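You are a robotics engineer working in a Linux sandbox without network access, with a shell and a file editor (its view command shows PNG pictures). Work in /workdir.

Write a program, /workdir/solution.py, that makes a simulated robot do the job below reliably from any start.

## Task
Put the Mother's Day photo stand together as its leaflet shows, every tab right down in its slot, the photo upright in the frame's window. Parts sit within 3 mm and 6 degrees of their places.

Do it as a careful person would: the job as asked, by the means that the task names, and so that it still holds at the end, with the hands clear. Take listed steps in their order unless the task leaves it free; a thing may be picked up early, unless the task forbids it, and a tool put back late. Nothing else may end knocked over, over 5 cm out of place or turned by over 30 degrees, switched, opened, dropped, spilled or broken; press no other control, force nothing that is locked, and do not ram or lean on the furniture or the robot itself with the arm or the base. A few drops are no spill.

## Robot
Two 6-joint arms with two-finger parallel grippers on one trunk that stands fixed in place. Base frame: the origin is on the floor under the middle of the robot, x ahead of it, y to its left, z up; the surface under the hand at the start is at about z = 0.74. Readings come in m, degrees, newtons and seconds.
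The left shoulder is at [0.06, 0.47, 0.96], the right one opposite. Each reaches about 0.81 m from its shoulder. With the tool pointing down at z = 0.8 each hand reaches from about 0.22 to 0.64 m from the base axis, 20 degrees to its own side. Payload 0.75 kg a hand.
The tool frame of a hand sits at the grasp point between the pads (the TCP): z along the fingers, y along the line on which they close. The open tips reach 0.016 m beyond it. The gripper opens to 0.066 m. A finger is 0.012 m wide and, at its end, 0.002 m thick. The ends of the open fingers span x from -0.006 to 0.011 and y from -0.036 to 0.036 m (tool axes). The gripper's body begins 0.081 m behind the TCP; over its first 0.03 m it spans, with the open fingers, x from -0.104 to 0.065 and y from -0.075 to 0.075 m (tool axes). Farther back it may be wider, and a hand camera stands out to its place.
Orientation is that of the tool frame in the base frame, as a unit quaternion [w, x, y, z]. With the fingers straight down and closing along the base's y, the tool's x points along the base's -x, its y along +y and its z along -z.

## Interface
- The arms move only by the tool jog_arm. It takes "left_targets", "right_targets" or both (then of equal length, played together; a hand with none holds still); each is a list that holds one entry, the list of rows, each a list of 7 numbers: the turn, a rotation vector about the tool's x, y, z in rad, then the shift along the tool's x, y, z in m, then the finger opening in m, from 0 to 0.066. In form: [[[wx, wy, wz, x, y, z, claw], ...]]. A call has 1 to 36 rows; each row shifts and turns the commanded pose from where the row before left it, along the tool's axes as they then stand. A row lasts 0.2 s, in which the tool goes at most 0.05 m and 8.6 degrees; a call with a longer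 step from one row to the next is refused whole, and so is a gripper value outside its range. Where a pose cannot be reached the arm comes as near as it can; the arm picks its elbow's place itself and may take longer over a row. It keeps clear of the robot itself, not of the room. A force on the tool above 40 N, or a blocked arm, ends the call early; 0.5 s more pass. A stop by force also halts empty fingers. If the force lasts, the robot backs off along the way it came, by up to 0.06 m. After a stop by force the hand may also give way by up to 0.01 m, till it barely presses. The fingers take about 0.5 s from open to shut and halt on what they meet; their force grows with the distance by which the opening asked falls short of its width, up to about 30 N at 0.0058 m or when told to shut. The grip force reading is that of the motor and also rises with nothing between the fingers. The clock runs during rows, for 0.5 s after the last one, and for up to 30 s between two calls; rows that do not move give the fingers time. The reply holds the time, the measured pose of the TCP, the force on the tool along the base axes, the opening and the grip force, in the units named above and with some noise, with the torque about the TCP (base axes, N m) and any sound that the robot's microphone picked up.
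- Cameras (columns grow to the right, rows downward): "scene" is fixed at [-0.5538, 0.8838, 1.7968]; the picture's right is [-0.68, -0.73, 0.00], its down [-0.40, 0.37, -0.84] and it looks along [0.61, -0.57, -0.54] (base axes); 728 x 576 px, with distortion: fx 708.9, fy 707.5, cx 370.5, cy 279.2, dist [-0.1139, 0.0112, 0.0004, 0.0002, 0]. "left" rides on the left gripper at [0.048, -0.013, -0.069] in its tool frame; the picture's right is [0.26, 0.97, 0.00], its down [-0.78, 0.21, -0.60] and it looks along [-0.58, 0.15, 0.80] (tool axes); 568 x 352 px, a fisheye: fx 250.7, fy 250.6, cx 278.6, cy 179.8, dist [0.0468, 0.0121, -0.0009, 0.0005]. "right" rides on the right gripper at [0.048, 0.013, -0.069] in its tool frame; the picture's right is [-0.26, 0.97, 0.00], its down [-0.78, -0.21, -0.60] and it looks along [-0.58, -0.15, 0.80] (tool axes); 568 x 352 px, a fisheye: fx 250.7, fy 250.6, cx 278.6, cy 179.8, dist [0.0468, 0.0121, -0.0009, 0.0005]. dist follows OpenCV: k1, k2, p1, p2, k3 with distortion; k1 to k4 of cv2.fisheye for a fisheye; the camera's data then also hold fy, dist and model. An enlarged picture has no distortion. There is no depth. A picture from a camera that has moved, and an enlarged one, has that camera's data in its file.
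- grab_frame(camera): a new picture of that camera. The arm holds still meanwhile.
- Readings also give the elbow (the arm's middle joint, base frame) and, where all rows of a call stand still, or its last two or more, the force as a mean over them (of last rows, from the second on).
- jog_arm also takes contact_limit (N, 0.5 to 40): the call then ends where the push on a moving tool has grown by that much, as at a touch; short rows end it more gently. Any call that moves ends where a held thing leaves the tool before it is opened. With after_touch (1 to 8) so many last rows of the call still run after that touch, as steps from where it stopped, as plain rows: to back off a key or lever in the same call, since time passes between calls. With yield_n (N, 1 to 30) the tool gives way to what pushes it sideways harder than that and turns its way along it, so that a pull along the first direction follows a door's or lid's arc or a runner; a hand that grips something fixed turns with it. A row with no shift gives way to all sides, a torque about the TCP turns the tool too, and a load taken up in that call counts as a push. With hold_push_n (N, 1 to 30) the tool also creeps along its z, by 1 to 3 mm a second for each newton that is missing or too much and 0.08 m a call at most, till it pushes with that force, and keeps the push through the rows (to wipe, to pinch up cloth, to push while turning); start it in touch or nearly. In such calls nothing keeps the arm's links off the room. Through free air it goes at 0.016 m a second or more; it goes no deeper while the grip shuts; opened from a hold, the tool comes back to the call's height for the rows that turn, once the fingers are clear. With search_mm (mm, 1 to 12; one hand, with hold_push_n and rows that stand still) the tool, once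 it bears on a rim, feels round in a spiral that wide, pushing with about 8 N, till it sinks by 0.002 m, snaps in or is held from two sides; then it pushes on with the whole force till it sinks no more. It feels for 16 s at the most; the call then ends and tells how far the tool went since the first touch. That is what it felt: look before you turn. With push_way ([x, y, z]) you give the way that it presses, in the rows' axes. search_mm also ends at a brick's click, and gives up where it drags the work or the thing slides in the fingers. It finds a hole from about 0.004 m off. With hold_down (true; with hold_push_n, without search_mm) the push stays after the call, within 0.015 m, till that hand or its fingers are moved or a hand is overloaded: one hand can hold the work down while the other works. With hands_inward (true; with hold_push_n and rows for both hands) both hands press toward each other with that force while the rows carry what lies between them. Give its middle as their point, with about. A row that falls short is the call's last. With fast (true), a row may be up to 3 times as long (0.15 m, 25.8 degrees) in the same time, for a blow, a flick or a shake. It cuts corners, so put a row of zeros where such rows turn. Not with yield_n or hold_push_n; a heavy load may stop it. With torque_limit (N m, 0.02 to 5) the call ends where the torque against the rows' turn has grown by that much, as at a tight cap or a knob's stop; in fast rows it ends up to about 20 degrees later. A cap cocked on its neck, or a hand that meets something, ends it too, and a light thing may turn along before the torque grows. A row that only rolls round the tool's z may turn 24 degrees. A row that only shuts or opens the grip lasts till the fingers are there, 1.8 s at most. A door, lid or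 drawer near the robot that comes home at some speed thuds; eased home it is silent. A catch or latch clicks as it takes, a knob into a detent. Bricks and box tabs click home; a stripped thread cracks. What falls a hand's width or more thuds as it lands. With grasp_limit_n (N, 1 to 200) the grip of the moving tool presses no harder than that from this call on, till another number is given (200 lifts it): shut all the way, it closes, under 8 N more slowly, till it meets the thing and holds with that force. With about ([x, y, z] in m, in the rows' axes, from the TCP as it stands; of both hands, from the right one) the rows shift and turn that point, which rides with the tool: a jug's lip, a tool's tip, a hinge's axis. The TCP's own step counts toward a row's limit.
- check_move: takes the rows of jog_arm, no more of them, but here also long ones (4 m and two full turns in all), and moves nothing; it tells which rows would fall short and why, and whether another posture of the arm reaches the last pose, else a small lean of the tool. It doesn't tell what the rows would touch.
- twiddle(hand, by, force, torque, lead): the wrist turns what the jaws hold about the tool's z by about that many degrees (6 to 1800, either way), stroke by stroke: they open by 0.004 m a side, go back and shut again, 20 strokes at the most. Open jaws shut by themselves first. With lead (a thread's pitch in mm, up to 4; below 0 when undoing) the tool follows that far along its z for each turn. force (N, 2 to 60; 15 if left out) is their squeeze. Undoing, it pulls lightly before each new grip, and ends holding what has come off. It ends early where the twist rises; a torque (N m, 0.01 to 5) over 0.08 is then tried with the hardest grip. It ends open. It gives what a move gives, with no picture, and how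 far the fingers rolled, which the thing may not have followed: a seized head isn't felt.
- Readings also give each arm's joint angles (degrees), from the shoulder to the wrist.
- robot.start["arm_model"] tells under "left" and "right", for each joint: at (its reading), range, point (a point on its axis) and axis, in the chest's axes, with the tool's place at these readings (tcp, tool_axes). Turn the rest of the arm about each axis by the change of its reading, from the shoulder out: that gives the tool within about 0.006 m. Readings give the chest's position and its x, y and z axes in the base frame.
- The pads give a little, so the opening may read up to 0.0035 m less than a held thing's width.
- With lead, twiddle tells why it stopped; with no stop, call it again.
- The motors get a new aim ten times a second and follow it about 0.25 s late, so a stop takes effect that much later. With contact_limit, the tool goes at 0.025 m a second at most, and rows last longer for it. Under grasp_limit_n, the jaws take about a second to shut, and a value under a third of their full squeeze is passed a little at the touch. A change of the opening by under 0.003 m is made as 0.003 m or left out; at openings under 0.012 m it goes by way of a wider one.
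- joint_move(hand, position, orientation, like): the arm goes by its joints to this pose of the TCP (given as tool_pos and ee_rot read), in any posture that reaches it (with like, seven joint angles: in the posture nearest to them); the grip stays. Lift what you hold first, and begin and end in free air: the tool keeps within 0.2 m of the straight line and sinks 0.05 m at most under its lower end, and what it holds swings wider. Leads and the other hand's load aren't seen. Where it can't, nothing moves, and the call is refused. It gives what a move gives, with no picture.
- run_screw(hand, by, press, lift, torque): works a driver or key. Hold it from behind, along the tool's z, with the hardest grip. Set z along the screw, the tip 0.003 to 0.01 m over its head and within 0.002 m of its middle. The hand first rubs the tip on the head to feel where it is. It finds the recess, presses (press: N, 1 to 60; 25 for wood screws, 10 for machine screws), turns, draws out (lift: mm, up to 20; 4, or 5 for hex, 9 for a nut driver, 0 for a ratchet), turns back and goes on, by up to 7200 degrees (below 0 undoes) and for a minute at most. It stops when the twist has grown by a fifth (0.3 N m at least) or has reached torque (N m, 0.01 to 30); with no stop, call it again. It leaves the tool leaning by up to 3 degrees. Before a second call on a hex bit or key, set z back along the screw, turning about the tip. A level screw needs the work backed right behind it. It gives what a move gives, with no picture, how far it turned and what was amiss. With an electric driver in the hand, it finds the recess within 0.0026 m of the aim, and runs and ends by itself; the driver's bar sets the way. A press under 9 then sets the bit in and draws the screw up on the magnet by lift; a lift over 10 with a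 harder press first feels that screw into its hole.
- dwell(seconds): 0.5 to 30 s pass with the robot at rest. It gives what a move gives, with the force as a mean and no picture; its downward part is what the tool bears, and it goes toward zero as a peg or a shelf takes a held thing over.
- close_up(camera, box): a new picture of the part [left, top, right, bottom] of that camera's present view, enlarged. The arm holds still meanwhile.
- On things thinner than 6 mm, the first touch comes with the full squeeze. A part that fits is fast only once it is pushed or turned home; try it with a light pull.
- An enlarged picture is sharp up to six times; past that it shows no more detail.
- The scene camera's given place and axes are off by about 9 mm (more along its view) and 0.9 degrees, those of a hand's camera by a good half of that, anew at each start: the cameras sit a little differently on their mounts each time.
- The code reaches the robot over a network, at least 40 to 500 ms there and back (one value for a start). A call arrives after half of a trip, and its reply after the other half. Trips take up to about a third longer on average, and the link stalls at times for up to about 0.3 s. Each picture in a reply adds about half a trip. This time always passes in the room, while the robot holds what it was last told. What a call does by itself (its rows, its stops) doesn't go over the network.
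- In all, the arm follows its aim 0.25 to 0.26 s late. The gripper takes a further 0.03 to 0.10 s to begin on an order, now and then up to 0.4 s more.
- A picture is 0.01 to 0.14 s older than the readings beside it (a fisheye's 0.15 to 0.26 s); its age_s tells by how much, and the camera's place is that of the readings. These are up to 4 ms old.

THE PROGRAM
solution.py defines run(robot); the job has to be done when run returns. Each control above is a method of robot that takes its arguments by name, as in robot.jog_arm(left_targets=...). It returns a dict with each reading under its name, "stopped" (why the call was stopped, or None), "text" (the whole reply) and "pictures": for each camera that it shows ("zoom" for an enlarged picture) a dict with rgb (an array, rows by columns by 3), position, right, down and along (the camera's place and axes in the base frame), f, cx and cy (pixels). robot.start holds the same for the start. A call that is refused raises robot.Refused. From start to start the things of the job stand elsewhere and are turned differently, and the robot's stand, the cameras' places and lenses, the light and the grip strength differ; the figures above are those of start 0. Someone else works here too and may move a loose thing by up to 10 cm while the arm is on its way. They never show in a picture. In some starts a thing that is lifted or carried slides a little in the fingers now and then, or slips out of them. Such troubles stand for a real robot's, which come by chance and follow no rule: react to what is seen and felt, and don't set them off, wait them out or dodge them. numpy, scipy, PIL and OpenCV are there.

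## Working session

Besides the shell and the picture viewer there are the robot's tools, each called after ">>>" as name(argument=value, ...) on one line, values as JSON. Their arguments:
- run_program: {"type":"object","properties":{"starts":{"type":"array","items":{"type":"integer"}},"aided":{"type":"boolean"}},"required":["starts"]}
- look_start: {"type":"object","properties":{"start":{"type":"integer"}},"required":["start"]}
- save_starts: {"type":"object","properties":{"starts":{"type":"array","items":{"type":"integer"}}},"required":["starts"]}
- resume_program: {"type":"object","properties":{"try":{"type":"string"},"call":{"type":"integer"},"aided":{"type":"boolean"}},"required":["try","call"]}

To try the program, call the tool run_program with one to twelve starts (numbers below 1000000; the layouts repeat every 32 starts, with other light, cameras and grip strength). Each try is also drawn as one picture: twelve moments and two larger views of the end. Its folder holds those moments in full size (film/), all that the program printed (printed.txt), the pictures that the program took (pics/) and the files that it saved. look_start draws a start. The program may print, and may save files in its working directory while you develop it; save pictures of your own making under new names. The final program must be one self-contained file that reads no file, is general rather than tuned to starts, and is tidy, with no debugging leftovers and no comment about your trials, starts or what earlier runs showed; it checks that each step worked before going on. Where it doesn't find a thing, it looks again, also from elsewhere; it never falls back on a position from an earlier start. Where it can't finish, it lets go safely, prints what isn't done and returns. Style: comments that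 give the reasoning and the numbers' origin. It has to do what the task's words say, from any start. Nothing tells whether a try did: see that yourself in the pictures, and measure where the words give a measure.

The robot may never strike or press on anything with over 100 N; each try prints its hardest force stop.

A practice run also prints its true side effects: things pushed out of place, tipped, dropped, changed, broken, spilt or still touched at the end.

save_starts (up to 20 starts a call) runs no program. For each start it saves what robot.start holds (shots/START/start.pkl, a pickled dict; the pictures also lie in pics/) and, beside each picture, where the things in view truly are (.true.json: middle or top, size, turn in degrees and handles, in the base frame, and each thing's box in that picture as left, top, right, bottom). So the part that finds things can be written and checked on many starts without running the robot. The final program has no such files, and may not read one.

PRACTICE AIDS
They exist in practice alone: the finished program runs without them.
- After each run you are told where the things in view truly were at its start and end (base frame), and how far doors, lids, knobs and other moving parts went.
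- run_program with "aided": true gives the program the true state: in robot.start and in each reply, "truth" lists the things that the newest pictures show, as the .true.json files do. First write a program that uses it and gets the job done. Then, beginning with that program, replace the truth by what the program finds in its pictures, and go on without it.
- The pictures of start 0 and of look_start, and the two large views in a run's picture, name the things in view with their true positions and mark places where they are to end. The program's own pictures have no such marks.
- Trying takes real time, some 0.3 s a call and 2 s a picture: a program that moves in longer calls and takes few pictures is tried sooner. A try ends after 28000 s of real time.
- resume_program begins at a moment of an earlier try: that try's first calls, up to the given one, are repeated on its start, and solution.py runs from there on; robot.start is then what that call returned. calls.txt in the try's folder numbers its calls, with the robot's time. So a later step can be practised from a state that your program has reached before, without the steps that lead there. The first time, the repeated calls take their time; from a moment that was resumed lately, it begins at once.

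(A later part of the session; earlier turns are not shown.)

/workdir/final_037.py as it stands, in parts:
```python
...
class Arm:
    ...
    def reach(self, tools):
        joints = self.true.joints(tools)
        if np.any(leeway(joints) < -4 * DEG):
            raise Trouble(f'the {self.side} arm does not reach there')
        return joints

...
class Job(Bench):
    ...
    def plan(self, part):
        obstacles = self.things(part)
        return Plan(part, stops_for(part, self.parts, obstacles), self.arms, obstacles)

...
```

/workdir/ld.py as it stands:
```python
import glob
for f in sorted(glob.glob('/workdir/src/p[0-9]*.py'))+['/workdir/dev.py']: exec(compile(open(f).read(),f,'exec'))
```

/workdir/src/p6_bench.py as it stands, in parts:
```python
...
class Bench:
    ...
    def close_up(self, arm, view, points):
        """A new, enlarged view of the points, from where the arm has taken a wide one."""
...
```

View /workdir/runs/037_start207/film.png

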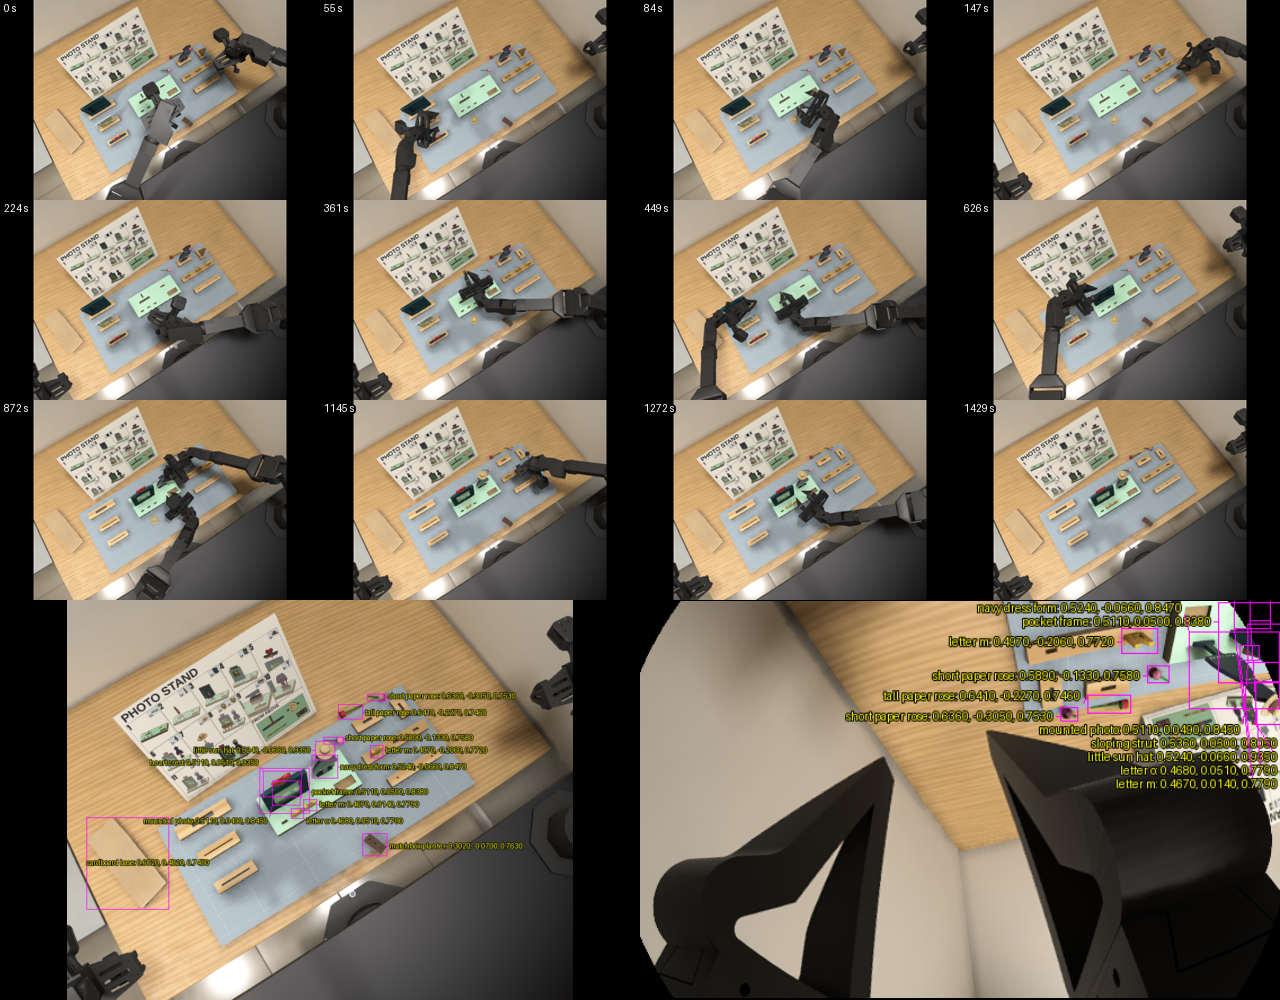

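```bash
cd /workdir; ls runs/037_start207 runs/037_start208; ls runs/037_start207/pics | wc -l; tail -n 5 runs/037_start207/calls.txt | cut -c1-250; cat replay.py | head -40; cat src/z_dev.py src/x5.py
```

```text
runs/037_start207:
calls.txt
film
film.png
pics
printed.txt
solution.py

runs/037_start208:
calls.txt
film
film.png
pics
printed.txt
solution.py
366
488 1414.4 s jog_arm
489 1414.5 s grab_frame
490 1414.9 s close_up
491 1427.2 s jog_arm
492 1428.8 s jog_arm
"""replay(run number, hook source): reruns that run's own solution on its logged replies"""
import glob,pickle,cv2,os,sys,re,json
def replay(n,hook=''):
    n,_,st=str(n).partition('.'); d=glob.glob(f'/workdir/runs/{int(n):03d}_*start{st}')[0]; log=pickle.load(open(d+'/log.pkl','rb'))[0]
    fs=sorted(glob.glob(d+'/pics/*.png'),key=lambda f:int(f.split('/')[-1].split('_')[0])); fs=fs[len(fs)-sum(bool(l[2]['pictures']) for l in log):]
    class R:
        Refused=KeyError
        start=pickle.load(open(d+'/start.pkl' if os.path.exists(d+'/start.pkl') else f"/workdir/shots/{d.split('start')[-1]}/start.pkl",'rb'))
        def __getattr__(s,name):
            def f(**k):
                l=log.pop(0); assert l[0]==name,(l[0],name); o=l[2]
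                for v in o['pictures'].values(): v['rgb']=cv2.imread(fs.pop(0))[...,::-1]
                return o
            return f
    os.makedirs('/tmp/rp',exist_ok=True); os.chdir('/tmp/rp'); g={'__name__':'sol'}
    exec(compile(open(d+'/solution.py').read()+'\n'+hook,d+'/solution.py','exec'),g); g['run'](R()); os.chdir('/workdir'); return g

# ---- development wrapper
import pickle, time, os, traceback
np.set_printoptions(precision=2, suppress=True, linewidth=200)
UNITS = np.r_[[DEG] * 3, [MM] * 3]
NOTES, LOG, STATE = [], [], {'pic': 0}
def note(*a):
    NOTES.append(f'[{len(LOG)}] ' + ' '.join(f'{x:.2f}' if isinstance(x, float) else str(x) for x in a))
JPG = {}
class Rec:
    def __init__(s, robot): s.r, s.start, s.Refused = robot, robot.start, robot.Refused; s.see(robot.start)
    def see(s, r):
        for t in r.get('truth') or []:
            l = STATE.setdefault('truth', {}).setdefault(t['name'], [])
            if all(norm(np.subtract(t['centre'], u['centre'])) > .005 for u in l): l.append(t)
    def __getattr__(s, n):
        def f(**k):
            t0 = time.time(); r = getattr(s.r, n)(**k); o = dict(r); s.see(r); o['wall'] = time.time() - t0
            o['pictures'] = {c: {a: b for a, b in v.items() if a != 'rgb'} for c, v in (r.get('pictures') or {}).items()}
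            LOG.append((n, k, o))
            for v in (r.get('pictures') or {}).values(): v['id'] = len(LOG); JPG[len(LOG)] = cv2.imencode('.jpg', np.uint8(v['rgb']), [1, 92])[1]
            return r
        return f
_pi = Picture.__init__
def _pinit(s, data): _pi(s, data); s.id = data.get('id', 0)
Picture.__init__ = _pinit
FITS = []
def _named(bodies): return [(b.name, SHAPES.index(b.shape), b.pose.copy()) for b in bodies]
SHAPES = [b.shape for b in BOARD + ROOM + kit()] + [LEAFLET, DECK, FINGER_END, FINGER_ROOT, PALM, FORE_LINK, UPPER_LINK]
_fi = Fit.__init__
def _finit(s, views, targets, others, frame, prior, *a, **k):
    rec = dict(call=len(LOG), views=[([(p.id, p.tint) for p in v.pictures], v.pose.copy(), _named(v.robot_parts)) for v in views],
               targets=_named(targets), others=_named([b for b in others if b not in targets]), frame=frame.copy(), prior=prior, a=a, k=k)
    _fi(s, views, targets, others, frame, prior, *a, **k)
    rec.update(share=s.share, count=s.count, step=s.step); FITS.append(rec)
    if targets[0] is BOARD[0]: note(f'   fit{len(FITS)-1} cam', s.share, s.count, s.step / UNITS)
    elif targets[0].name != 'leaflet': note(f'   fit{len(FITS)-1}', targets[0].name, s.share, s.count, s.step / UNITS)
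Fit.__init__ = _finit
MOVES = []
_fo = Drive.follow
def _follow(s, path, learn):
    q0 = s.joints; _fo(s, path, learn); MOVES.append(dict(call=len(LOG), side=s.side, learn=learn, q0=q0, path=np.array(path), q=s.joints, ways=s.ways, lags=s.lags.copy()))
Drive.follow = _follow
def use_truth(job):
    T = STATE.get('truth')
    if not T: return
    O = np.array(T['pocket frame'][0]['centre']) * [1, 1, 0] - [.085, .265, 0]; by = {p.name: p for p in job.parts}
    for n, l in {'little sun hat': ['hat'], 'matchbox planter': ['planter'], 'short paper rose': ['left short rose', 'right short rose'], 'tall paper rose': ['tall rose']}.items():
        for m, t in zip(l, T.get(n, [])[-len(l):]):
            kind = by[m].kind; y = t['yaw'] * DEG
            R = rot(Z * (y - np.pi / 2)) @ rot(Y * t['tilt'] * DEG) if 'rose' in n else rot(Z * (y + np.pi / 2)) @ rot(Y * t['tilt'] * DEG * (t['tilt'] > 60)) if kind is PLANTER else np.eye(3)
            by[m].put(pose(R, np.array(t['centre']) - O - R @ kind.middle)); by[m].known = True
def _shared(): return [STATE['robot']] + SHAPES + BOARD + ROOM + [p.kind for p in kit()]
def checkpoint(job):
    sh = _shared()
    class P(pickle.Pickler):
        def persistent_id(s, o):
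            if isinstance(o, type) and globals().get(o.__name__) is o: return o.__name__
            return next((i for i, x in enumerate(sh) if x is o), None)
    with open(f'state{len(LOG) + STATE.get("base", 0)}.pkl', 'wb') as f: P(f).dump(job)
    note('checkpoint', time.process_time())
_run = run
def run(robot):
    pickle.dump(robot.start, open('start.pkl', 'wb')); STATE['robot'] = Rec(robot); t0 = time.time()
    try: _run(STATE['robot'])
    except Exception: note(traceback.format_exc()); print(traceback.format_exc()[-120:])
    finally:
        open('notes.txt', 'w').write('\n'.join(NOTES) + '\n'); pickle.dump((LOG, FITS, MOVES), open('log.pkl', 'wb'))
        odd = [int(n[1:n.index(']')]) for n in NOTES if any(w in n for w in ('TROUBLE', 'BACK OUT', 'False', "INSPECT ['", 'SWIVEL'))]
        pickle.dump(dict([(i, j) for i, j in JPG.items() if any(-16 < i - k < 14 for k in odd)][:200]), open('odd.pkl', 'wb'))
        print(len(LOG), 'calls', int(time.time() - t0), 's, cpu', int(time.process_time()))

_adv = Job.advance
def _a(s):
    if len(LOG) > 1500: raise SystemError('too long')
    _adv(s)
Job.advance = _a
```

```bash
cd /workdir; cat src/p5_plan.py; ls runs/037_start208/pics | grep png | tail -n 150 | tr '\n' ' '; cat v.py
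```

```text
# ---------------------------------------------------------------- planning

class Station:
    """One end of a pick and put: the part's turn there, the fingers' opening, and the shift that takes the open
    hand clear of everything."""

    def __init__(self, turn, opening, away):
        self.turn, self.opening, self.away = turn, opening, away


class Leg:
    """One pick and put."""

    def __init__(self, arm, grip, socket, start, end):
        self.arm, self.grip, self.socket, self.start, self.end = arm, grip, socket, start, end


class Plan:
    """The cheapest way to bring a part home: directly, or by way of one or two stops at which it is gripped anew,
    since no one grip or arm serves for every pair of places.

    `costs` holds a cost for each place, turn of the part, grip and arm. At first it tells only of reach. The
    slower check for room is made just for the entries of the cheapest way, till that way holds good."""

    def __init__(self, part, stops, arms, obstacles, later=None, direct=True):
        """The obstacles may be others `later`, when the part goes home. Unless `direct`, it has to make a stop."""
        kind = part.kind
        self.kind, self.arms, self.sockets = kind, arms, [None, part.home, *stops]
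        self.obstacles = [obstacles, later or obstacles] + [obstacles + (later or [])] * len(stops)
        self.places = np.array([part.pose] + [socket.pose(kind.carry) for socket in self.sockets[1:]])
        self.tools = (self.places[:, None] @ kind.turns)[:, :, None] @ np.array([grip.tool for grip in kind.grips])
        self.costs = np.stack([self.reach_costs(arm) for arm in arms], -1)
        self.stations = {}
        # A further stop costs about as much as an awkward grip, and one in a slot twice that.
        self.tolls = np.array([0, 0] + [3 if stop.depth else 1.5 for stop in stops])
        self.direct = direct
        self.best = self.costs.min(1).reshape(len(self.places), -1)
        self.links = np.array([(self.best + row).min(1) for row in self.best])
        while True:
            self.cost, entries = self.cheapest()
            unchecked = [entry for entry in entries if entry not in self.stations]
            if not unchecked:
                break
            self.check(min(unchecked))
        self.legs = [Leg(arms[put[3]], kind.grips[put[2]], self.sockets[put[0]],
                         self.stations[pick], self.stations[put]) for pick, put in zip(entries[::2], entries[1::2])]

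    def reach_costs(self, arm):
        joints = arm.true.joints(np.array([self.tools, shift(Z * self.kind.rise) @ self.tools]))
        room = leeway(joints).min(0)
        outline = np.vstack([apply(body.pose, body.shape.corners) for body in hand_bodies(np.eye(4), 0.02)])
        lowest = (self.tools[..., 2, :3] @ outline.T).min(-1) + self.tools[..., 2, 3]
        cost = (np.exp(-room.clip(0) / (5 * DEG)) + np.exp((30 * DEG - joints[0, ..., 2]) / (18 * DEG))
                + 10 * self.tools[..., 2, 1] ** 2 + np.array([grip.cost for grip in self.kind.grips]) / 2)
        return np.where((room > 0) & (lowest > TABLE_TOP * MM), cost, np.inf)

    def cheapest(self):
        first, last = self.links[0] + self.tolls, self.links[1] + self.tolls
        first[:2] = last[:2] = np.inf
        single, double = first + self.links[1], first[:, None] + self.links + last
        cost, stops = min((self.links[0, 1] if self.direct else np.inf, ()), (single.min(), (single.argmin(),)),
                          (double.min(), divmod(double.argmin(), len(first))))
        entries = []
        for ends in zip((0, *stops), (*stops, 1)) if np.isfinite(cost) else ():
            grip, arm = divmod(self.best[list(ends)].sum(0).argmin(), len(self.arms))
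            entries += [(place, self.costs[place, :, grip, arm].argmin(), grip, arm) for place in ends]
        return cost, entries

    def check(self, entry):
        """Adds the cost of scant room, and chooses the opening that leaves the fingers most on both sides."""
        place, turn, grip, arm = entry
        tool, width, obstacles = self.tools[entry[:3]], self.kind.grips[grip].width, self.obstacles[place]
        part = [Body('part', self.kind.shape, self.places[place] @ self.kind.turns[turn])]
        room, opening = -1, width
        if clearance(hand_bodies(tool, width + 3 * MM), part + obstacles, 0) >= 0:
            room, opening = max((clearance(hand_bodies(tool, opening), obstacles, (opening - width) / 2), opening)
                                for opening in np.minimum(width + np.array([4, 7, 10, 13]) * MM, WIDE_OPEN))

        def gap(by, most, bodies):
            joints = self.arms[arm].true.joints(shift(by) @ tool)
            return clearance(self.arms[arm].bodies(joints, opening), bodies, most) if leeway(joints) > 0 else -1

        for rise in np.arange(0, self.kind.rise, 0.012):
            room = gap(Z * rise, room, obstacles) if room > 0 else room
        # The open hand leaves half upward and half backward, in the plane between its fingers.
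        for away in np.outer(np.arange(0.012, 0.16, 0.012), unit(Z - tool[:3, 1] * tool[2, 1] - tool[:3, 2])):
            free = gap(away, 0.012, part + obstacles) if room > 0 else room
            room = min(room, free)
            if room <= 0 or (free >= 0.012 and norm(away) > 0.04):
                break
        self.stations[entry] = Station(self.kind.turns[turn], opening, away)
        self.costs[entry] += 2.5 * np.exp(-room / (1.5 * MM)) if room > 0 else np.inf
        self.best[place] = self.costs[place].min(0).ravel()
        self.links[place] = self.links[:, place] = (self.best + self.best[place]).min(1)


def viewpoints(arm, target, distances, heights, random, count=120):
    """Places from which the arm's camera can look at a point, each with the postures that do it. `heights` is
    the range of degrees above the level. The point is kept 24 degrees over the picture's middle, clear of the
    fingers."""
    height, round_about = random.uniform(*heights, count) * DEG, random.uniform(0, 2 * np.pi, count)
    rolls = random.uniform(0, 1, (count, 1)) + np.arange(0, 360, 20) * DEG
    angles = np.stack(np.broadcast_arrays(round_about[:, None], np.pi / 2 + height[:, None], rolls), -1)
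    turns = Rotation.from_euler('ZYZ', angles.reshape(-1, 3)).as_matrix().reshape(count, -1, 3, 3)
    places = target - turns[:, 0, :, 2] * random.uniform(*distances, (count, 1))
    cameras = np.zeros(turns.shape[:2] + (4, 4)) + np.eye(4)
    cameras[..., :3, :3], cameras[..., :3, 3] = turns @ rot(-24 * DEG * X), places[:, None]
    joints = arm.true.joints(cameras @ inv(arm.true.lens))
    usable = leeway(joints) > 4 * DEG
    return [(place, postures[good]) for place, postures, good in zip(places, joints, usable) if good.any()]


def in_sight(place, points, bodies):
    """Which of the points show from a place."""
    return cast(bodies, place, unit(points - place))[0] > norm(points - place) - 2 * MM


def stops_for(part, parts, obstacles):
    """Where a part can be left for a moment: in an empty slot that fits or, if it is loose, in the open on the mat."""
    spare = {STRUT: [('dress', 90), ('dress', -90)], LETTER_O: [('right', 0)], LETTER_M: [('right', 0)]}
    spare = [slot(parts[0], *place) for place in spare.get(part.kind, [])]
    stops = [stop for stop in spare if all(norm(other.pose[:2, 3] - stop.pose()[:2, 3]) > 0.01 for other in parts)]
    standing = [body for body in obstacles if body.high[2] > (MAT_TOP + 1) * MM]
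    points = np.array(list(itertools.product(range(-160, -95, 15), range(-300, 301, 15), [MAT_TOP + 5]))) * MM
    room = np.min([body.shape.distance(apply(inv(body.pose), points)) for body in standing], 0)
    for _ in range(3):
        index = (room.clip(0, 0.065) - np.abs(points[:, 1]) / 10).argmax()
        if not part.socket and room[index] > norm(part.shape.high - part.shape.low) / 2 + 5 * MM:
            for rest, yaw in itertools.product(part.kind.rests, range(0, 360, 360 if part.kind is HAT else 30)):
                lying = pose(rot(Z * yaw * DEG)) @ rest
                middle = apply(lying, part.kind.middle)
                stops.append(Socket(MAT, shift([*(points[index] - middle)[:2], MAT_TOP * MM]) @ lying))
        room[norm(points - points[index]) < 0.07] = -1
    return stops
318_zoom.png 322_right.png 323_zoom.png 329_left.png 339_right.png 340_zoom.png 342_right.png 343_zoom.png 350_right.png 351_zoom.png 353_right.png 354_zoom.png 362_left.png 372_right.png 373_zoom.png 377_right.png 378_zoom.png 383_right.png 384_zoom.png 386_right.png 387_zoom.png 392_right.png 393_zoom.png 395_right.png 396_zoom.png 405_right.png 406_zoom.png 408_right.png 409_zoom.png 416_right.png 427_left.png 428_zoom.png 431_left.png 432_zoom.png 437_left.png 438_zoom.png 440_left.png 441_zoom.png 447_left.png 448_zoom.png 450_left.png 451_zoom.png 459_left.png 460_zoom.png 462_left.png 463_zoom.png 467_left.png 468_zoom.png 471_left.png 472_zoom.png 475_left.png 476_zoom.png 482_right.png 493_left.png 494_zoom.png 496_left.png 497_zoom.png 505_left.png 506_zoom.png 509_left.png 510_zoom.png 516_right.png 529_left.png 530_zoom.png 536_left.png 537_zoom.png 548_right.png 549_zoom.png 552_right.png 553_zoom.png 555_right.png 556_zoom.png 560_left.png 561_zoom.png 565_left.png 566_zoom.png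 568_left.png 569_zoom.png 574_right.png 575_zoom.png 578_right.png 579_zoom.png 581_right.png 582_zoom.png 587_left.png 588_zoom.png 590_left.png 591_zoom.png 593_left.png 594_zoom.png 599_right.png 600_zoom.png 602_right.png 603_zoom.png 605_right.png 606_zoom.png 611_left.png 612_zoom.png 614_left.png 615_zoom.png 618_left.png 619_zoom.png 624_right.png 625_zoom.png 628_right.png 629_zoom.png 633_right.png 634_zoom.png 639_left.png 640_zoom.png 642_left.png 643_zoom.png 645_left.png 646_zoom.png 650_right.png 651_zoom.png 653_right.png 654_zoom.png 658_right.png 659_zoom.png 664_left.png 665_zoom.png 667_left.png 668_zoom.png 671_left.png 672_zoom.png 677_right.png 678_zoom.png 680_right.png 681_zoom.png 685_right.png 686_zoom.png 691_left.png 692_zoom.png 695_left.png 696_zoom.png 699_left.png 700_zoom.png 705_right.png 706_zoom.png 709_right.png 710_zoom.png 714_right.png 715_zoom.png 719_left.png 720_zoom.png 722_left.png 723_zoom.png 725_left.png 726_zoom.png exec(open('ld.py').read())
import sys
r=Run(sys.argv[1]); ims=[]
for a in sys.argv[2:]:
    ims+=[r.pic(int(a[1:])).rgb[...,::-1].astype(np.uint8)] if a[0]=='p' else r.show(int(a.rstrip('z')),a[-1]=='z')
c=int(os.environ.get('C',min(len(ims),3))); sheet(ims,c,int(os.environ.get('W',1700))//c)
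```

View /workdir/runs/037_start208/film.png

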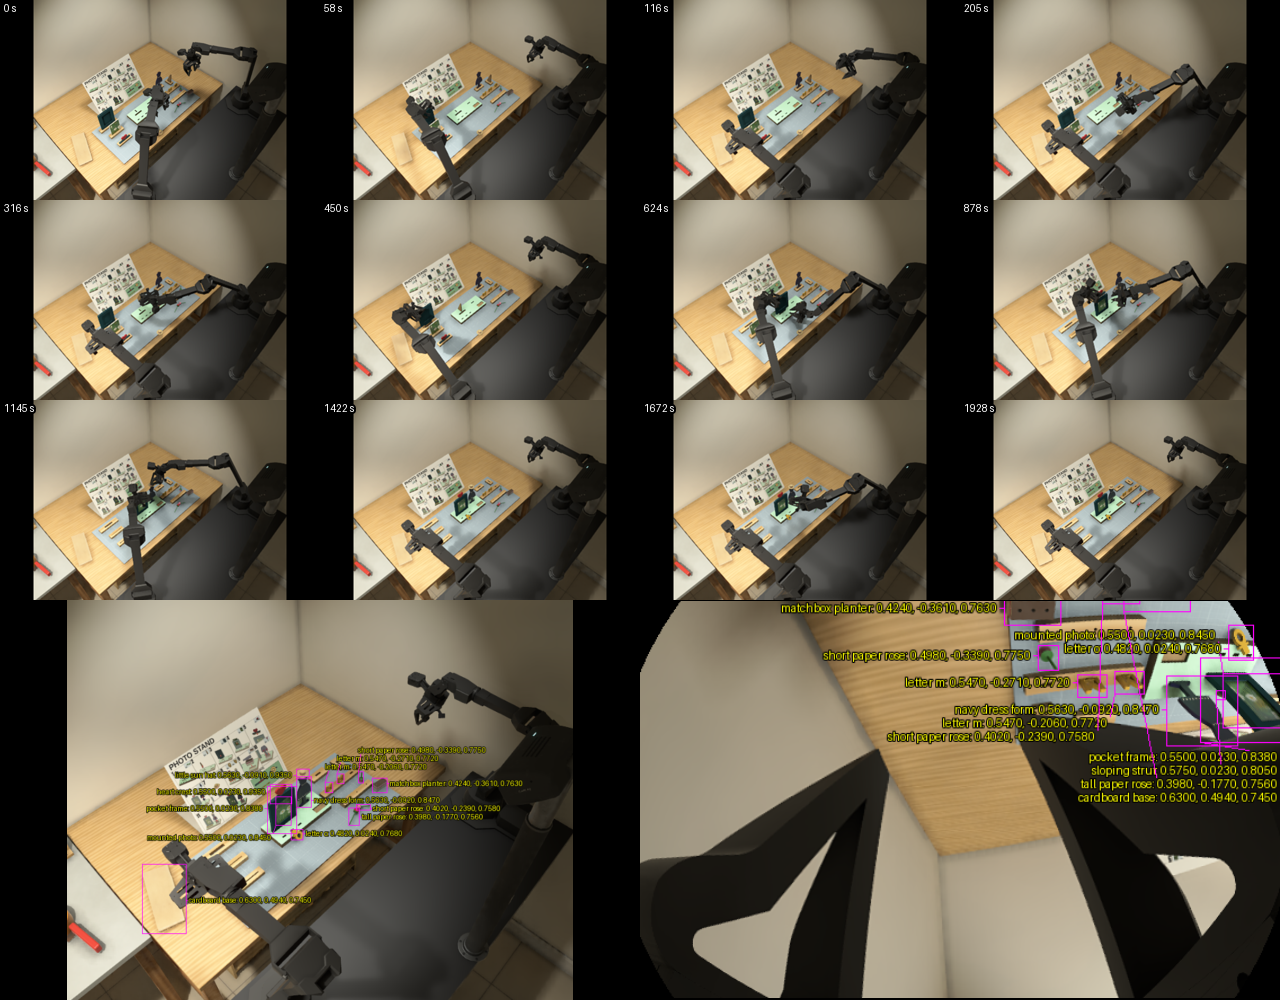

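```bash
cd /workdir; cat > sh.py <<'E'
import sys,glob,cv2,numpy as np,os
d=sys.argv[1]; ims=[]
C=int(os.environ.get('C',4)); W=1700//C; H=int(W*.75)
for n in sys.argv[2:]:
    f=glob.glob(f'runs/{d}/pics/{int(n):03d}_*.png')[0]; im=cv2.imread(f); s=min(W/im.shape[1],H/im.shape[0]); im=cv2.resize(im,None,fx=s,fy=s,interpolation=cv2.INTER_AREA)
    o=np.zeros((H,W,3),np.uint8); o[:im.shape[0],:im.shape[1]]=im[:H,:W]; cv2.putText(o,os.path.basename(f)[:-4],(4,16),0,.55,(0,255,255),1); ims.append(o)
while len(ims)%C: ims.append(ims[0]*0)
cv2.imwrite('view/s.png',np.vstack([np.hstack(ims[i:i+C]) for i in range(0,len(ims),C)]))
E
python3 sh.py 037_start208 482 494 497 506 510 516 529 530 536 537 549 553; mkdir -p keep; cp -r runs/037_start207 runs/037_start208 keep/; du -sh keep; awk '$1>=455 && $1<=505' runs/037_start208/calls.txt | tr '\n' ';'
```

```text
171M	keep
455 1165.4 s jog_arm;456 1165.6 s grab_frame;457 1165.9 s close_up;458 1174.0 s jog_arm;459 1175.1 s jog_arm;460 1175.3 s grab_frame;461 1175.6 s close_up;462 1186.5 s jog_arm;463 1188.0 s jog_arm;464 1189.0 s jog_arm;465 1190.3 s jog_arm;466 1197.6 s jog_arm;467 1197.7 s grab_frame;468 1199.4 s jog_arm;469 1200.9 s jog_arm;470 1202.5 s jog_arm;471 1204.2 s jog_arm;472 1207.1 s jog_arm;473 1215.1 s jog_arm;474 1223.0 s jog_arm;475 1227.6 s jog_arm;476 1229.3 s jog_arm;477 1237.4 s jog_arm;478 1242.9 s jog_arm;479 1243.0 s grab_frame;480 1243.3 s close_up;481 1251.9 s jog_arm;482 1259.7 s jog_arm;483 1267.6 s jog_arm;484 1275.1 s jog_arm;485 1275.2 s grab_frame;486 1275.6 s close_up;487 1277.6 s jog_arm;488 1279.6 s jog_arm;489 1281.2 s jog_arm;490 1282.3 s jog_arm;491 1283.3 s jog_arm;492 1285.0 s jog_arm;493 1288.3 s jog_arm;494 1296.2 s jog_arm;495 1298.3 s jog_arm;496 1301.2 s jog_arm;497 1301.4 s grab_frame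;498 1301.8 s close_up;499 1309.8 s jog_arm;500 1311.5 s jog_arm;501 1311.7 s grab_frame;502 1312.0 s close_up;503 1319.1 s jog_arm;504 1319.2 s grab_frame;505 1319.6 s close_up;
```

View /workdir/view/s.png

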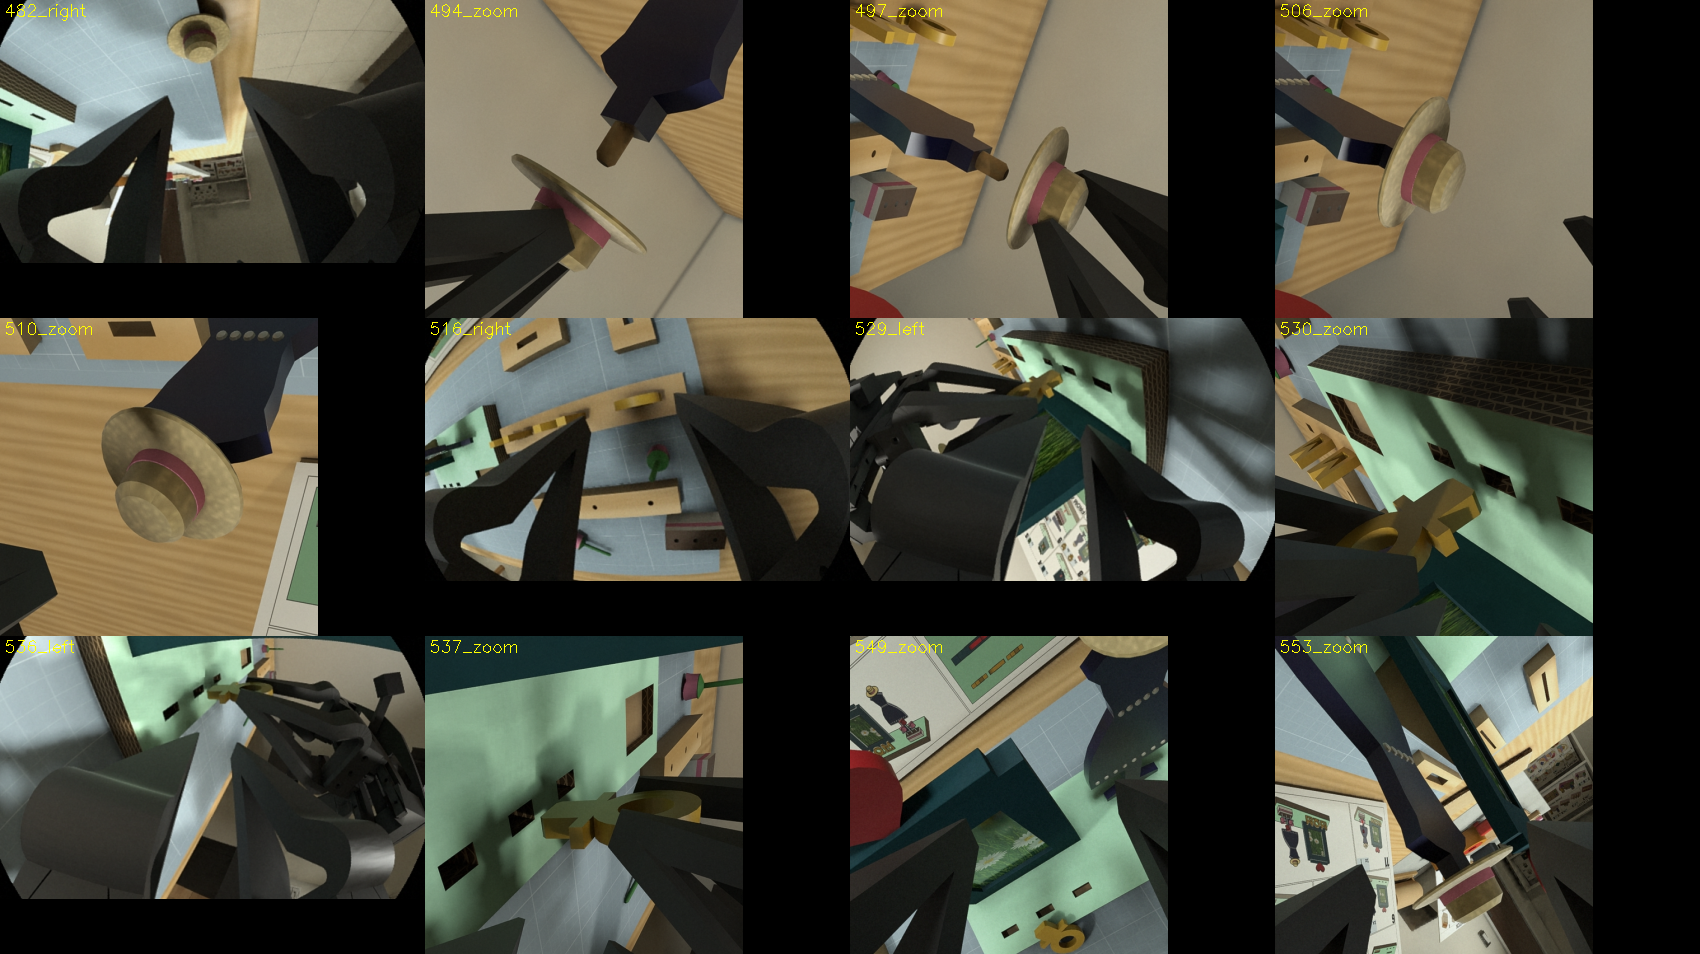

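```bash
cd /workdir; cat > solution.py <<'E'
def run(robot):
    import re
    s=robot.start
    print(s['stopped']); print({k:v for k,v in s.items() if k.startswith('right')})
    print(s['text'][:300])
    r=robot.grab_frame(camera='left')
    print([t for t in r['truth'] if t['name']=='letter o'])
    for t in r['truth']:
        if t['name']=='letter o':
            b=t.get('box')
            if b:
                if isinstance(b,dict): b=list(b.values())[0]
                cx,cy=(b[0]+b[2])/2,(b[1]+b[3])/2
                robot.close_up(camera='left',box=[int(max(cx-50,0)),int(max(cy-50,0)),int(cx+50),int(cy+50)])
    robot.grab_frame(camera='right')
E
```

```text
(no output)
```

>>> resume_program(try="037_start208", call=488, aided=true)

```text
start 208: the program ran to its end; ended at 1280 s after 2 calls; force stops 0; side effects: stand letter1 is still touched; picture: runs/038_start208/film.png
truly, at the start (base frame, m): pocket frame middle [0.637, 0.259, 0.831], turned -90.0 degrees; mounted photo middle [0.554, 0.259, 0.81], turned -90.0 degrees; heart crest middle [0.467, 0.259, 0.779], turned -90.0 degrees; sloping strut middle [0.621, -0.341, 0.799], turned -90.0 degrees; navy dress form middle [0.637, -0.241, 0.84], turned -90.0 degrees; little sun hat middle [0.346, 0.053, 0.757], turned -54.0 degrees; letter m middle [0.547, -0.206, 0.772], turned -90.0 degrees; letter o middle [0.547, -0.336, 0.773], turned -90.0 degrees; letter m middle [0.547, -0.271, 0.772], turned -90.0 degrees; matchbox planter middle [0.424, -0.361, 0.763], turned -97.0 degrees; short paper rose middle [0.498, -0.339, 0.775], turned -77.0 degrees; short paper rose middle [0.399, -0.243, 0.758], turned 148.0 degrees; tall paper rose middle [0.398, -0.177,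 0.755], turned 21.0 degrees; photo stand project board middle [0.512, -0.006, 0.753], turned -90.0 degrees; slotted base middle [0.552, -0.006, 0.759], turned -90.0 degrees
truly, at the end (base frame, m): pocket frame middle [0.55, 0.023, 0.838], turned -90.0 degrees; mounted photo middle [0.55, 0.023, 0.845], turned -90.0 degrees; heart crest middle [0.549, 0.023, 0.935], turned -90.0 degrees; sloping strut middle [0.575, 0.023, 0.805], turned -90.0 degrees; navy dress form middle [0.563, -0.092, 0.847], turned -91.0 degrees; little sun hat middle [0.563, -0.091, 0.935], turned -104.0 degrees; letter m middle [0.547, -0.206, 0.772], turned -90.0 degrees; letter o middle [0.508, 0.026, 0.793], turned -90.0 degrees; letter m middle [0.547, -0.271, 0.772], turned -90.0 degrees; matchbox planter middle [0.424, -0.361, 0.763], turned -97.0 degrees; short paper rose middle [0.498, -0.339, 0.775], turned -77.0 degrees; short paper rose middle [0.402, -0.24, 0.758], turned 148.0 degrees; tall paper rose middle [0.398, -0.177, 0.756], turned 21.0 degrees; photo stand project board middle [0.512, -0.006, 0.753], turned -90.0 degrees; slotted base middle [0.542, -0.032, 0.759], turned -90.0 degrees; photo stand leaflet middle [0.82, 0.039, 0.873], turned -89.0 degrees
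None
{'right_tool_pos': [0.5018, 0.0259, 0.8078], 'right_ee_rot': [-0.056, 0.977, -0.037, 0.202], 'right_ft_force': [-3.5, -4.1, 1.1], 'right_torque': [-0.05, 0.08, 0.01], 'right_width': 0.0298, 'right_grip_force': 33.1, 'right_joint angles': [52.8, 67.6, 0.0, 28.0, -16.6, 66.2, -118.7], 'right_elbow': [0.241, -0.231, 1.0191], "right joints allow a turn about the tool's z of": [290.0, -50.0]}
t: 1279.6
left_tool_pos: [0.4806, 0.0868, 0.8016]
left_ee_rot: [0.51, 0.829, -0.223, 0.055]
left_ft_force: [-4.8, 2.8, 2.1]
left_torque: [0.04, -0.05, 0.15]
left_width: 0.0191
left_grip_force: 0.1
left_joint angles: [25.1, 51.8, 0.0, 80.5, 77.6, 60.0, 123.9]
left_elbow: [0.307, 0.3539, 1.098]
right_
[{'name': 'letter o', 'centre': [0.508, 0.026, 0.793], 'size': [0.032, 0.006, 0.046], 'yaw': -90.0, 'tilt': 1, 'foot_top_z': [0.77, 0.816]}]
```

>>> resume_program(try="037_start208", call=489, aided=true)

```text
start 208: the program ran to its end; ended at 1282 s after 2 calls; force stops 0; side effects: stand letter1 is still touched; picture: runs/039_start208/film.png
truly, at the start (base frame, m): pocket frame middle [0.637, 0.259, 0.831], turned -90.0 degrees; mounted photo middle [0.554, 0.259, 0.81], turned -90.0 degrees; heart crest middle [0.467, 0.259, 0.779], turned -90.0 degrees; sloping strut middle [0.621, -0.341, 0.799], turned -90.0 degrees; navy dress form middle [0.637, -0.241, 0.84], turned -90.0 degrees; little sun hat middle [0.346, 0.053, 0.757], turned -54.0 degrees; letter m middle [0.547, -0.206, 0.772], turned -90.0 degrees; letter o middle [0.547, -0.336, 0.773], turned -90.0 degrees; letter m middle [0.547, -0.271, 0.772], turned -90.0 degrees; matchbox planter middle [0.424, -0.361, 0.763], turned -97.0 degrees; short paper rose middle [0.498,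 -0.339, 0.775], turned -77.0 degrees; short paper rose middle [0.399, -0.243, 0.758], turned 148.0 degrees; tall paper rose middle [0.398, -0.177, 0.755], turned 21.0 degrees; photo stand project board middle [0.512, -0.006, 0.753], turned -90.0 degrees; slotted base middle [0.552, -0.006, 0.759], turned -90.0 degrees
truly, at the end (base frame, m): pocket frame middle [0.55, 0.023, 0.838], turned -90.0 degrees; mounted photo middle [0.55, 0.023, 0.845], turned -90.0 degrees; heart crest middle [0.549, 0.023, 0.935], turned -90.0 degrees; sloping strut middle [0.575, 0.023, 0.805], turned -90.0 degrees; navy dress form middle [0.563, -0.092, 0.847], turned -91.0 degrees; little sun hat middle [0.563, -0.091, 0.935], turned -104.0 degrees; letter m middle [0.547, -0.206, 0.772], turned -90.0 degrees; letter o middle [0.51, 0.029, 0.792], turned -90.0 degrees; letter m middle [0.547, -0.271, 0.772], turned -90.0 degrees; matchbox planter middle [0.424, -0.361, 0.763], turned -97.0 degrees; short paper rose middle [0.498, -0.339, 0.775], turned -77.0 degrees; short paper rose middle [0.402, -0.239, 0.758], turned 148.0 degrees; tall paper rose middle [0.398, -0.177, 0.756], turned 21.0 degrees; photo stand project board middle [0.512, -0.006, 0.753], turned -90.0 degrees; slotted base middle [0.542, -0.032, 0.759], turned -90.0 degrees; photo stand leaflet middle [0.82, 0.039, 0.873], turned -89.0 degrees
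None
{'right_tool_pos': [0.503, 0.0281, 0.8072], 'right_ee_rot': [-0.057, 0.977, -0.042, 0.201], 'right_ft_force': [-6.5, -7.2, 2.2], 'right_torque': [0.07, -0.07, 0.05], 'right_width': 0.0298, 'right_grip_force': 33.1, 'right_joint angles': [52.8, 69.6, 0.0, 24.1, -16.2, 68.1, -118.7], 'right_elbow': [0.243, -0.229, 1.0091], "right joints allow a turn about the tool's z of": [290.0, -50.0]}
t: 1281.2
left_tool_pos: [0.4806, 0.0868, 0.8016]
left_ee_rot: [0.51, 0.829, -0.223, 0.055]
left_ft_force: [-4.8, 2.8, 2.1]
left_torque: [0.04, -0.05, 0.15]
left_width: 0.0191
left_grip_force: 0.1
left_joint angles: [25.1, 51.8, 0.0, 80.5, 77.6, 60.0, 123.9]
left_elbow: [0.307, 0.3539, 1.098]
right_
[{'name': 'letter o', 'centre': [0.51, 0.029, 0.792], 'size': [0.032, 0.006, 0.046], 'yaw': -90.0, 'tilt': 0, 'foot_top_z': [0.769, 0.815]}]
```

>>> resume_program(try="037_start208", call=490, aided=true)

```text
start 208: the program ran to its end; ended at 1283 s after 2 calls; force stops 0; side effects: stand letter1 is still touched; picture: runs/040_start208/film.png
truly, at the start (base frame, m): pocket frame middle [0.637, 0.259, 0.831], turned -90.0 degrees; mounted photo middle [0.554, 0.259, 0.81], turned -90.0 degrees; heart crest middle [0.467, 0.259, 0.779], turned -90.0 degrees; sloping strut middle [0.621, -0.341, 0.799], turned -90.0 degrees; navy dress form middle [0.637, -0.241, 0.84], turned -90.0 degrees; little sun hat middle [0.346, 0.053, 0.757], turned -54.0 degrees; letter m middle [0.547, -0.206, 0.772], turned -90.0 degrees; letter o middle [0.547, -0.336, 0.773], turned -90.0 degrees; letter m middle [0.547, -0.271, 0.772], turned -90.0 degrees; matchbox planter middle [0.424, -0.361, 0.763], turned -97.0 degrees; short paper rose middle [0.498, -0.339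, 0.775], turned -77.0 degrees; short paper rose middle [0.399, -0.243, 0.758], turned 148.0 degrees; tall paper rose middle [0.398, -0.177, 0.755], turned 21.0 degrees; photo stand project board middle [0.512, -0.006, 0.753], turned -90.0 degrees; slotted base middle [0.552, -0.006, 0.759], turned -90.0 degrees
truly, at the end (base frame, m): pocket frame middle [0.55, 0.023, 0.838], turned -90.0 degrees; mounted photo middle [0.55, 0.023, 0.845], turned -90.0 degrees; heart crest middle [0.549, 0.023, 0.935], turned -90.0 degrees; sloping strut middle [0.575, 0.023, 0.805], turned -90.0 degrees; navy dress form middle [0.563, -0.092, 0.847], turned -91.0 degrees; little sun hat middle [0.563, -0.091, 0.935], turned -104.0 degrees; letter m middle [0.547, -0.206, 0.772], turned -90.0 degrees; letter o middle [0.51, 0.03, 0.792], turned -90.0 degrees; letter m middle [0.547, -0.271, 0.772], turned -90.0 degrees; matchbox planter middle [0.424, -0.361, 0.763], turned -97.0 degrees; short paper rose middle [0.498, -0.339, 0.775], turned -77.0 degrees; short paper rose middle [0.402, -0.239, 0.758], turned 148.0 degrees; tall paper rose middle [0.398, -0.177, 0.756], turned 21.0 degrees; photo stand project board middle [0.512, -0.006, 0.753], turned -90.0 degrees; slotted base middle [0.542, -0.032, 0.759], turned -90.0 degrees; photo stand leaflet middle [0.82, 0.039, 0.873], turned -89.0 degrees
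None
{'right_tool_pos': [0.5039, 0.0295, 0.8066], 'right_ee_rot': [-0.06, 0.977, -0.041, 0.202], 'right_ft_force': [4.0, 6.8, 7.8], 'right_torque': [-0.05, 0.08, 0.01], 'right_width': 0.0298, 'right_grip_force': 33.1, 'right_joint angles': [52.8, 70.1, 0.0, 23.4, -16.3, 68.0, -118.7], 'right_elbow': [0.243, -0.229, 1.0061], "right joints allow a turn about the tool's z of": [290.0, -50.0]}
t: 1282.3
left_tool_pos: [0.4806, 0.0867, 0.8016]
left_ee_rot: [0.51, 0.829, -0.223, 0.054]
left_ft_force: [-4.8, 2.8, 2.1]
left_torque: [0.04, -0.05, 0.15]
left_width: 0.0191
left_grip_force: 0.1
left_joint angles: [25.1, 51.9, 0.0, 80.5, 77.6, 60.0, 123.9]
left_elbow: [0.307, 0.3539, 1.098]
right_
[{'name': 'letter o', 'centre': [0.51, 0.03, 0.792], 'size': [0.032, 0.006, 0.046], 'yaw': -90.0, 'tilt': 3, 'foot_top_z': [0.769, 0.815]}]
```

```bash
cd /workdir; cp final_037.py solution.py
sed -n 20,200p mock.py | cut -c1-260; export OMP_NUM_THREADS=1; V=1 python3 mock.py 207 208 2>&1 | grep -E "PLAN|ok|^20" | cut -c1-250
```

```text
        s.width=c.leg.grip.width-MM; s.squeeze=10; W['held'][s.side]=(c.part.name,inv(arm.tool)@W['true'][c.part.name])
    elif W['held'].pop(s.side,None) and c.part.name!='base': W['true'][c.part.name]=c.socket.seat@c.turn
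Drive.set_fingers=set_fingers
Drive.pinch=set_fingers
_ho=Carry.holding
Carry.holding=lambda s:(s.arm.side in W['held']) if s.leg.grip.light else _ho(s)
def stands_in(s,part,socket,views):
    T=W['true'][part.name]; part.put(socket.seat)
    if norm(T[:2,3]-socket.seat[:2,3])<.003 and T[2,2]>.99: part.put(T); return True
Bench.stands_in=stands_in
_ci=Carry.__init__
def ci(s,*a): _ci(s,*a); W['carry']=s
Carry.__init__=ci
def find_room(s):
    s.place_robot(shift(W['O'])); s.room+=leaflets(W['start']); W['job']=s
    for a in s.arms: a.true.cover=a.true.cover*1e-4
    W['rng']=np.random.default_rng(W['start'])
    if W['start']>=32:
        C=pickle.load(open('cals.pkl','rb'))
        for a,(o,sh) in zip(s.arms,C[W['rng'].integers(len(C))]): a.true.take(np.r_[o,np.zeros(6),sh]*1.2)
Bench.find_room=find_room
def look(s,arm,points=None): W['n']+=1+(points is not None); return View([],arm.true.camera(arm.joints),[])
Bench.look=look
Bench.find_camera=lambda *a:True
def measure(s,part,views,doubt,frame=None):
    T=W['true'][part.name]
    if norm(T[:3,3]-part.pose[:3,3])>.01: return False
    s.move(part,T@inv(part.pose)); return True
Bench.measure=measure
def find(s,parts,views,least=None,heights=0):
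    for p in parts:
        if not p.known: p.put(W['true'][p.name]); p.known=True
Bench.find=find
def fw(s,p): s.look_round(apply(p.pose,np.array([(-1.3,y,14) for y in range(-4,22,2)])*MM),1); return True
Bench.fills_window=fw
_sd=Slide.release
def sd(s):
    _sd(s); note('TROUBLE','slide '+s.part.name,(s.part.pose[:2,3]/MM).round())
    for p in (s.part,*s.bench.load_of(s.part)): W['true'][p.name]=p.pose
_put=Carry.put
def put(s):
    _put(s); j=s.bench
    if W['start']>=32 and s.socket.host is not MAT:
        by=j.base.pose@motion(W['rng'].normal((0,0,0,.6,.2,0),(0,0,.3,.7,.7,0))*UNITS)@inv(j.base.pose); j.move(j.base,by)
        for p in (j.base,*j.load_of(j.base)): W['true'][p.name]=by@W['true'][p.name]
Carry.put=put
Slide.release=sd
def play(n,fault=None,edit=None):
    NOTES.clear(); W.clear(); W.update(n=0,start=n,O=origin(n),held={},true={p.name:p.pose for p in truekit(n)},fault=fault); r=Fake(n%32); r.Refused=ZeroDivisionError; t0=time.time()
    if edit: edit(W['true'])
    out=[]; globals()['print']=(lambda *a,**k:out.append(' '.join(map(str,a)))) if not os.environ.get('V') else __builtins__.print
    try: run(r)
    except Exception: out.append(traceback.format_exc()[-700:])
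    del globals()['print']
    tr=[l.split(' ',2)[2] for l in NOTES if 'TROUBLE' in l]
    print(n,W['n'],f'{time.time()-t0:.0f}s',' '.join(out).replace('The photo stand is put together.','ok').split('Not in place')[0],{t:tr.count(t) for t in tr} or '',flush=True)
if __name__=='__main__':
    for n in map(int,sys.argv[1:]): play(n)
[52] PLAN tall rose inf []
[62] PLAN tall rose inf []
[62] PLAN strut 2.22 [('right', 0.0067, array([ 0.87,  0.  , -0.5 ]))]
[94] PLAN frame 0.63 [('left', 0.0105, array([ 0.  , -0.71, -0.71]))]
[127] PLAN photo 0.53 [('left', 0.0024, array([ 0.  , -0.79, -0.61]))]
[160] PLAN heart crest 0.50 [('left', 0.006, array([ 0.  , -0.71, -0.71]))]
[193] PLAN dress form 1.17 [('right', 0.0067, array([ 0.  ,  0.71, -0.71]))]
[237] PLAN hat 0.49 [('right', 0.021, array([ 0.61,  0.  , -0.79]))]
[271] PLAN letter O 1.30 [('right', 0.0305, array([ 0.71,  0.09, -0.7 ]))]
[304] PLAN left letter M 7.44 [('right', 0.032, array([ 0.5 ,  0.  , -0.87])), ('left', 0.032, array([ 0.38,  0.  , -0.92]))]
[339] PLAN left letter M 2.40 [('left', 0.032, array([ 0.38,  0.  , -0.92]))]
[374] PLAN right letter M 2.01 [('right', 0.032, array([ 0.5 ,  0.  , -0.87]))]
[416] PLAN planter 0.58 [('right', 0.024, array([ 0.  , -0.38, -0.92]))]
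[458] PLAN first short rose 0.78 [('right', 0.018000000000000002, array([-0.61,  0.  , -0.79]))]
[505] PLAN second short rose 0.37 [('right', 0.018000000000000002, array([-0.61,  0.  , -0.79]))]
[554] PLAN tall rose inf []
[575] PLAN tall rose 5.65 [('right', 0.018000000000000002, array([ 1.,  0., -0.]))]
207 627 63s  {'slide tall rose [ 163. -251.]': 1}
[42] PLAN strut inf []
[64] PLAN strut 2.11 [('right', 0.0067, array([ 0.87,  0.  , -0.5 ]))]
[96] PLAN frame 1.35 [('left', 0.0105, array([ 0.  , -0.87, -0.5 ]))]
[132] PLAN photo 0.84 [('left', 0.0024, array([ 0.  , -0.92, -0.38]))]
[164] PLAN heart crest 0.75 [('left', 0.006, array([ 0.  , -0.87, -0.5 ]))]
[195] PLAN dress form 1.89 [('right', 0.0067, array([ 0.  ,  0.87, -0.5 ]))]
[240] PLAN hat 0.42 [('right', 0.021, array([ 0.61,  0.  , -0.79]))]
[274] PLAN letter O 2.00 [('right', 0.0305, array([ 0.5 ,  0.11, -0.86]))]
[310] PLAN left letter M 8.59 [('right', 0.032, array([ 0.38,  0.  , -0.92])), ('left', 0.032, array([ 0.5 ,  0.  , -0.87]))]
[346] PLAN left letter M 3.72 [('left', 0.032, array([ 0.5 ,  0.  , -0.87]))]
[380] PLAN right letter M 1.92 [('right', 0.032, array([ 0.5 ,  0.  , -0.87]))]
[426] PLAN planter 0.39 [('right', 0.024, array([ 0.  , -0.71, -0.71]))]
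[468] PLAN first short rose 6.39 [('right', 0.018000000000000002, array([-0.79,  0.  ,  0.61])), ('right', 0.018000000000000002, array([ 0.97,  0.  , -0.26]))]
[504] PLAN first short rose 6.57 [('right', 0.018000000000000002, array([0.71, 0.  , 0.71])), ('right', 0.018000000000000002, array([ 0.97,  0.  , -0.26]))]
[530] PLAN first short rose 1.02 [('right', 0.018000000000000002, array([ 0.97,  0.  , -0.26]))]
[578] PLAN second short rose 2.21 [('right', 0.018000000000000002, array([ 1.,  0., -0.]))]
[627] PLAN tall rose 0.56 [('right', 0.018000000000000002, array([-0.61,  0.  , -0.79]))]
208 678 73s  {'slide base [-17. -25.]': 1, 'the right arm has no free way': 1}
```

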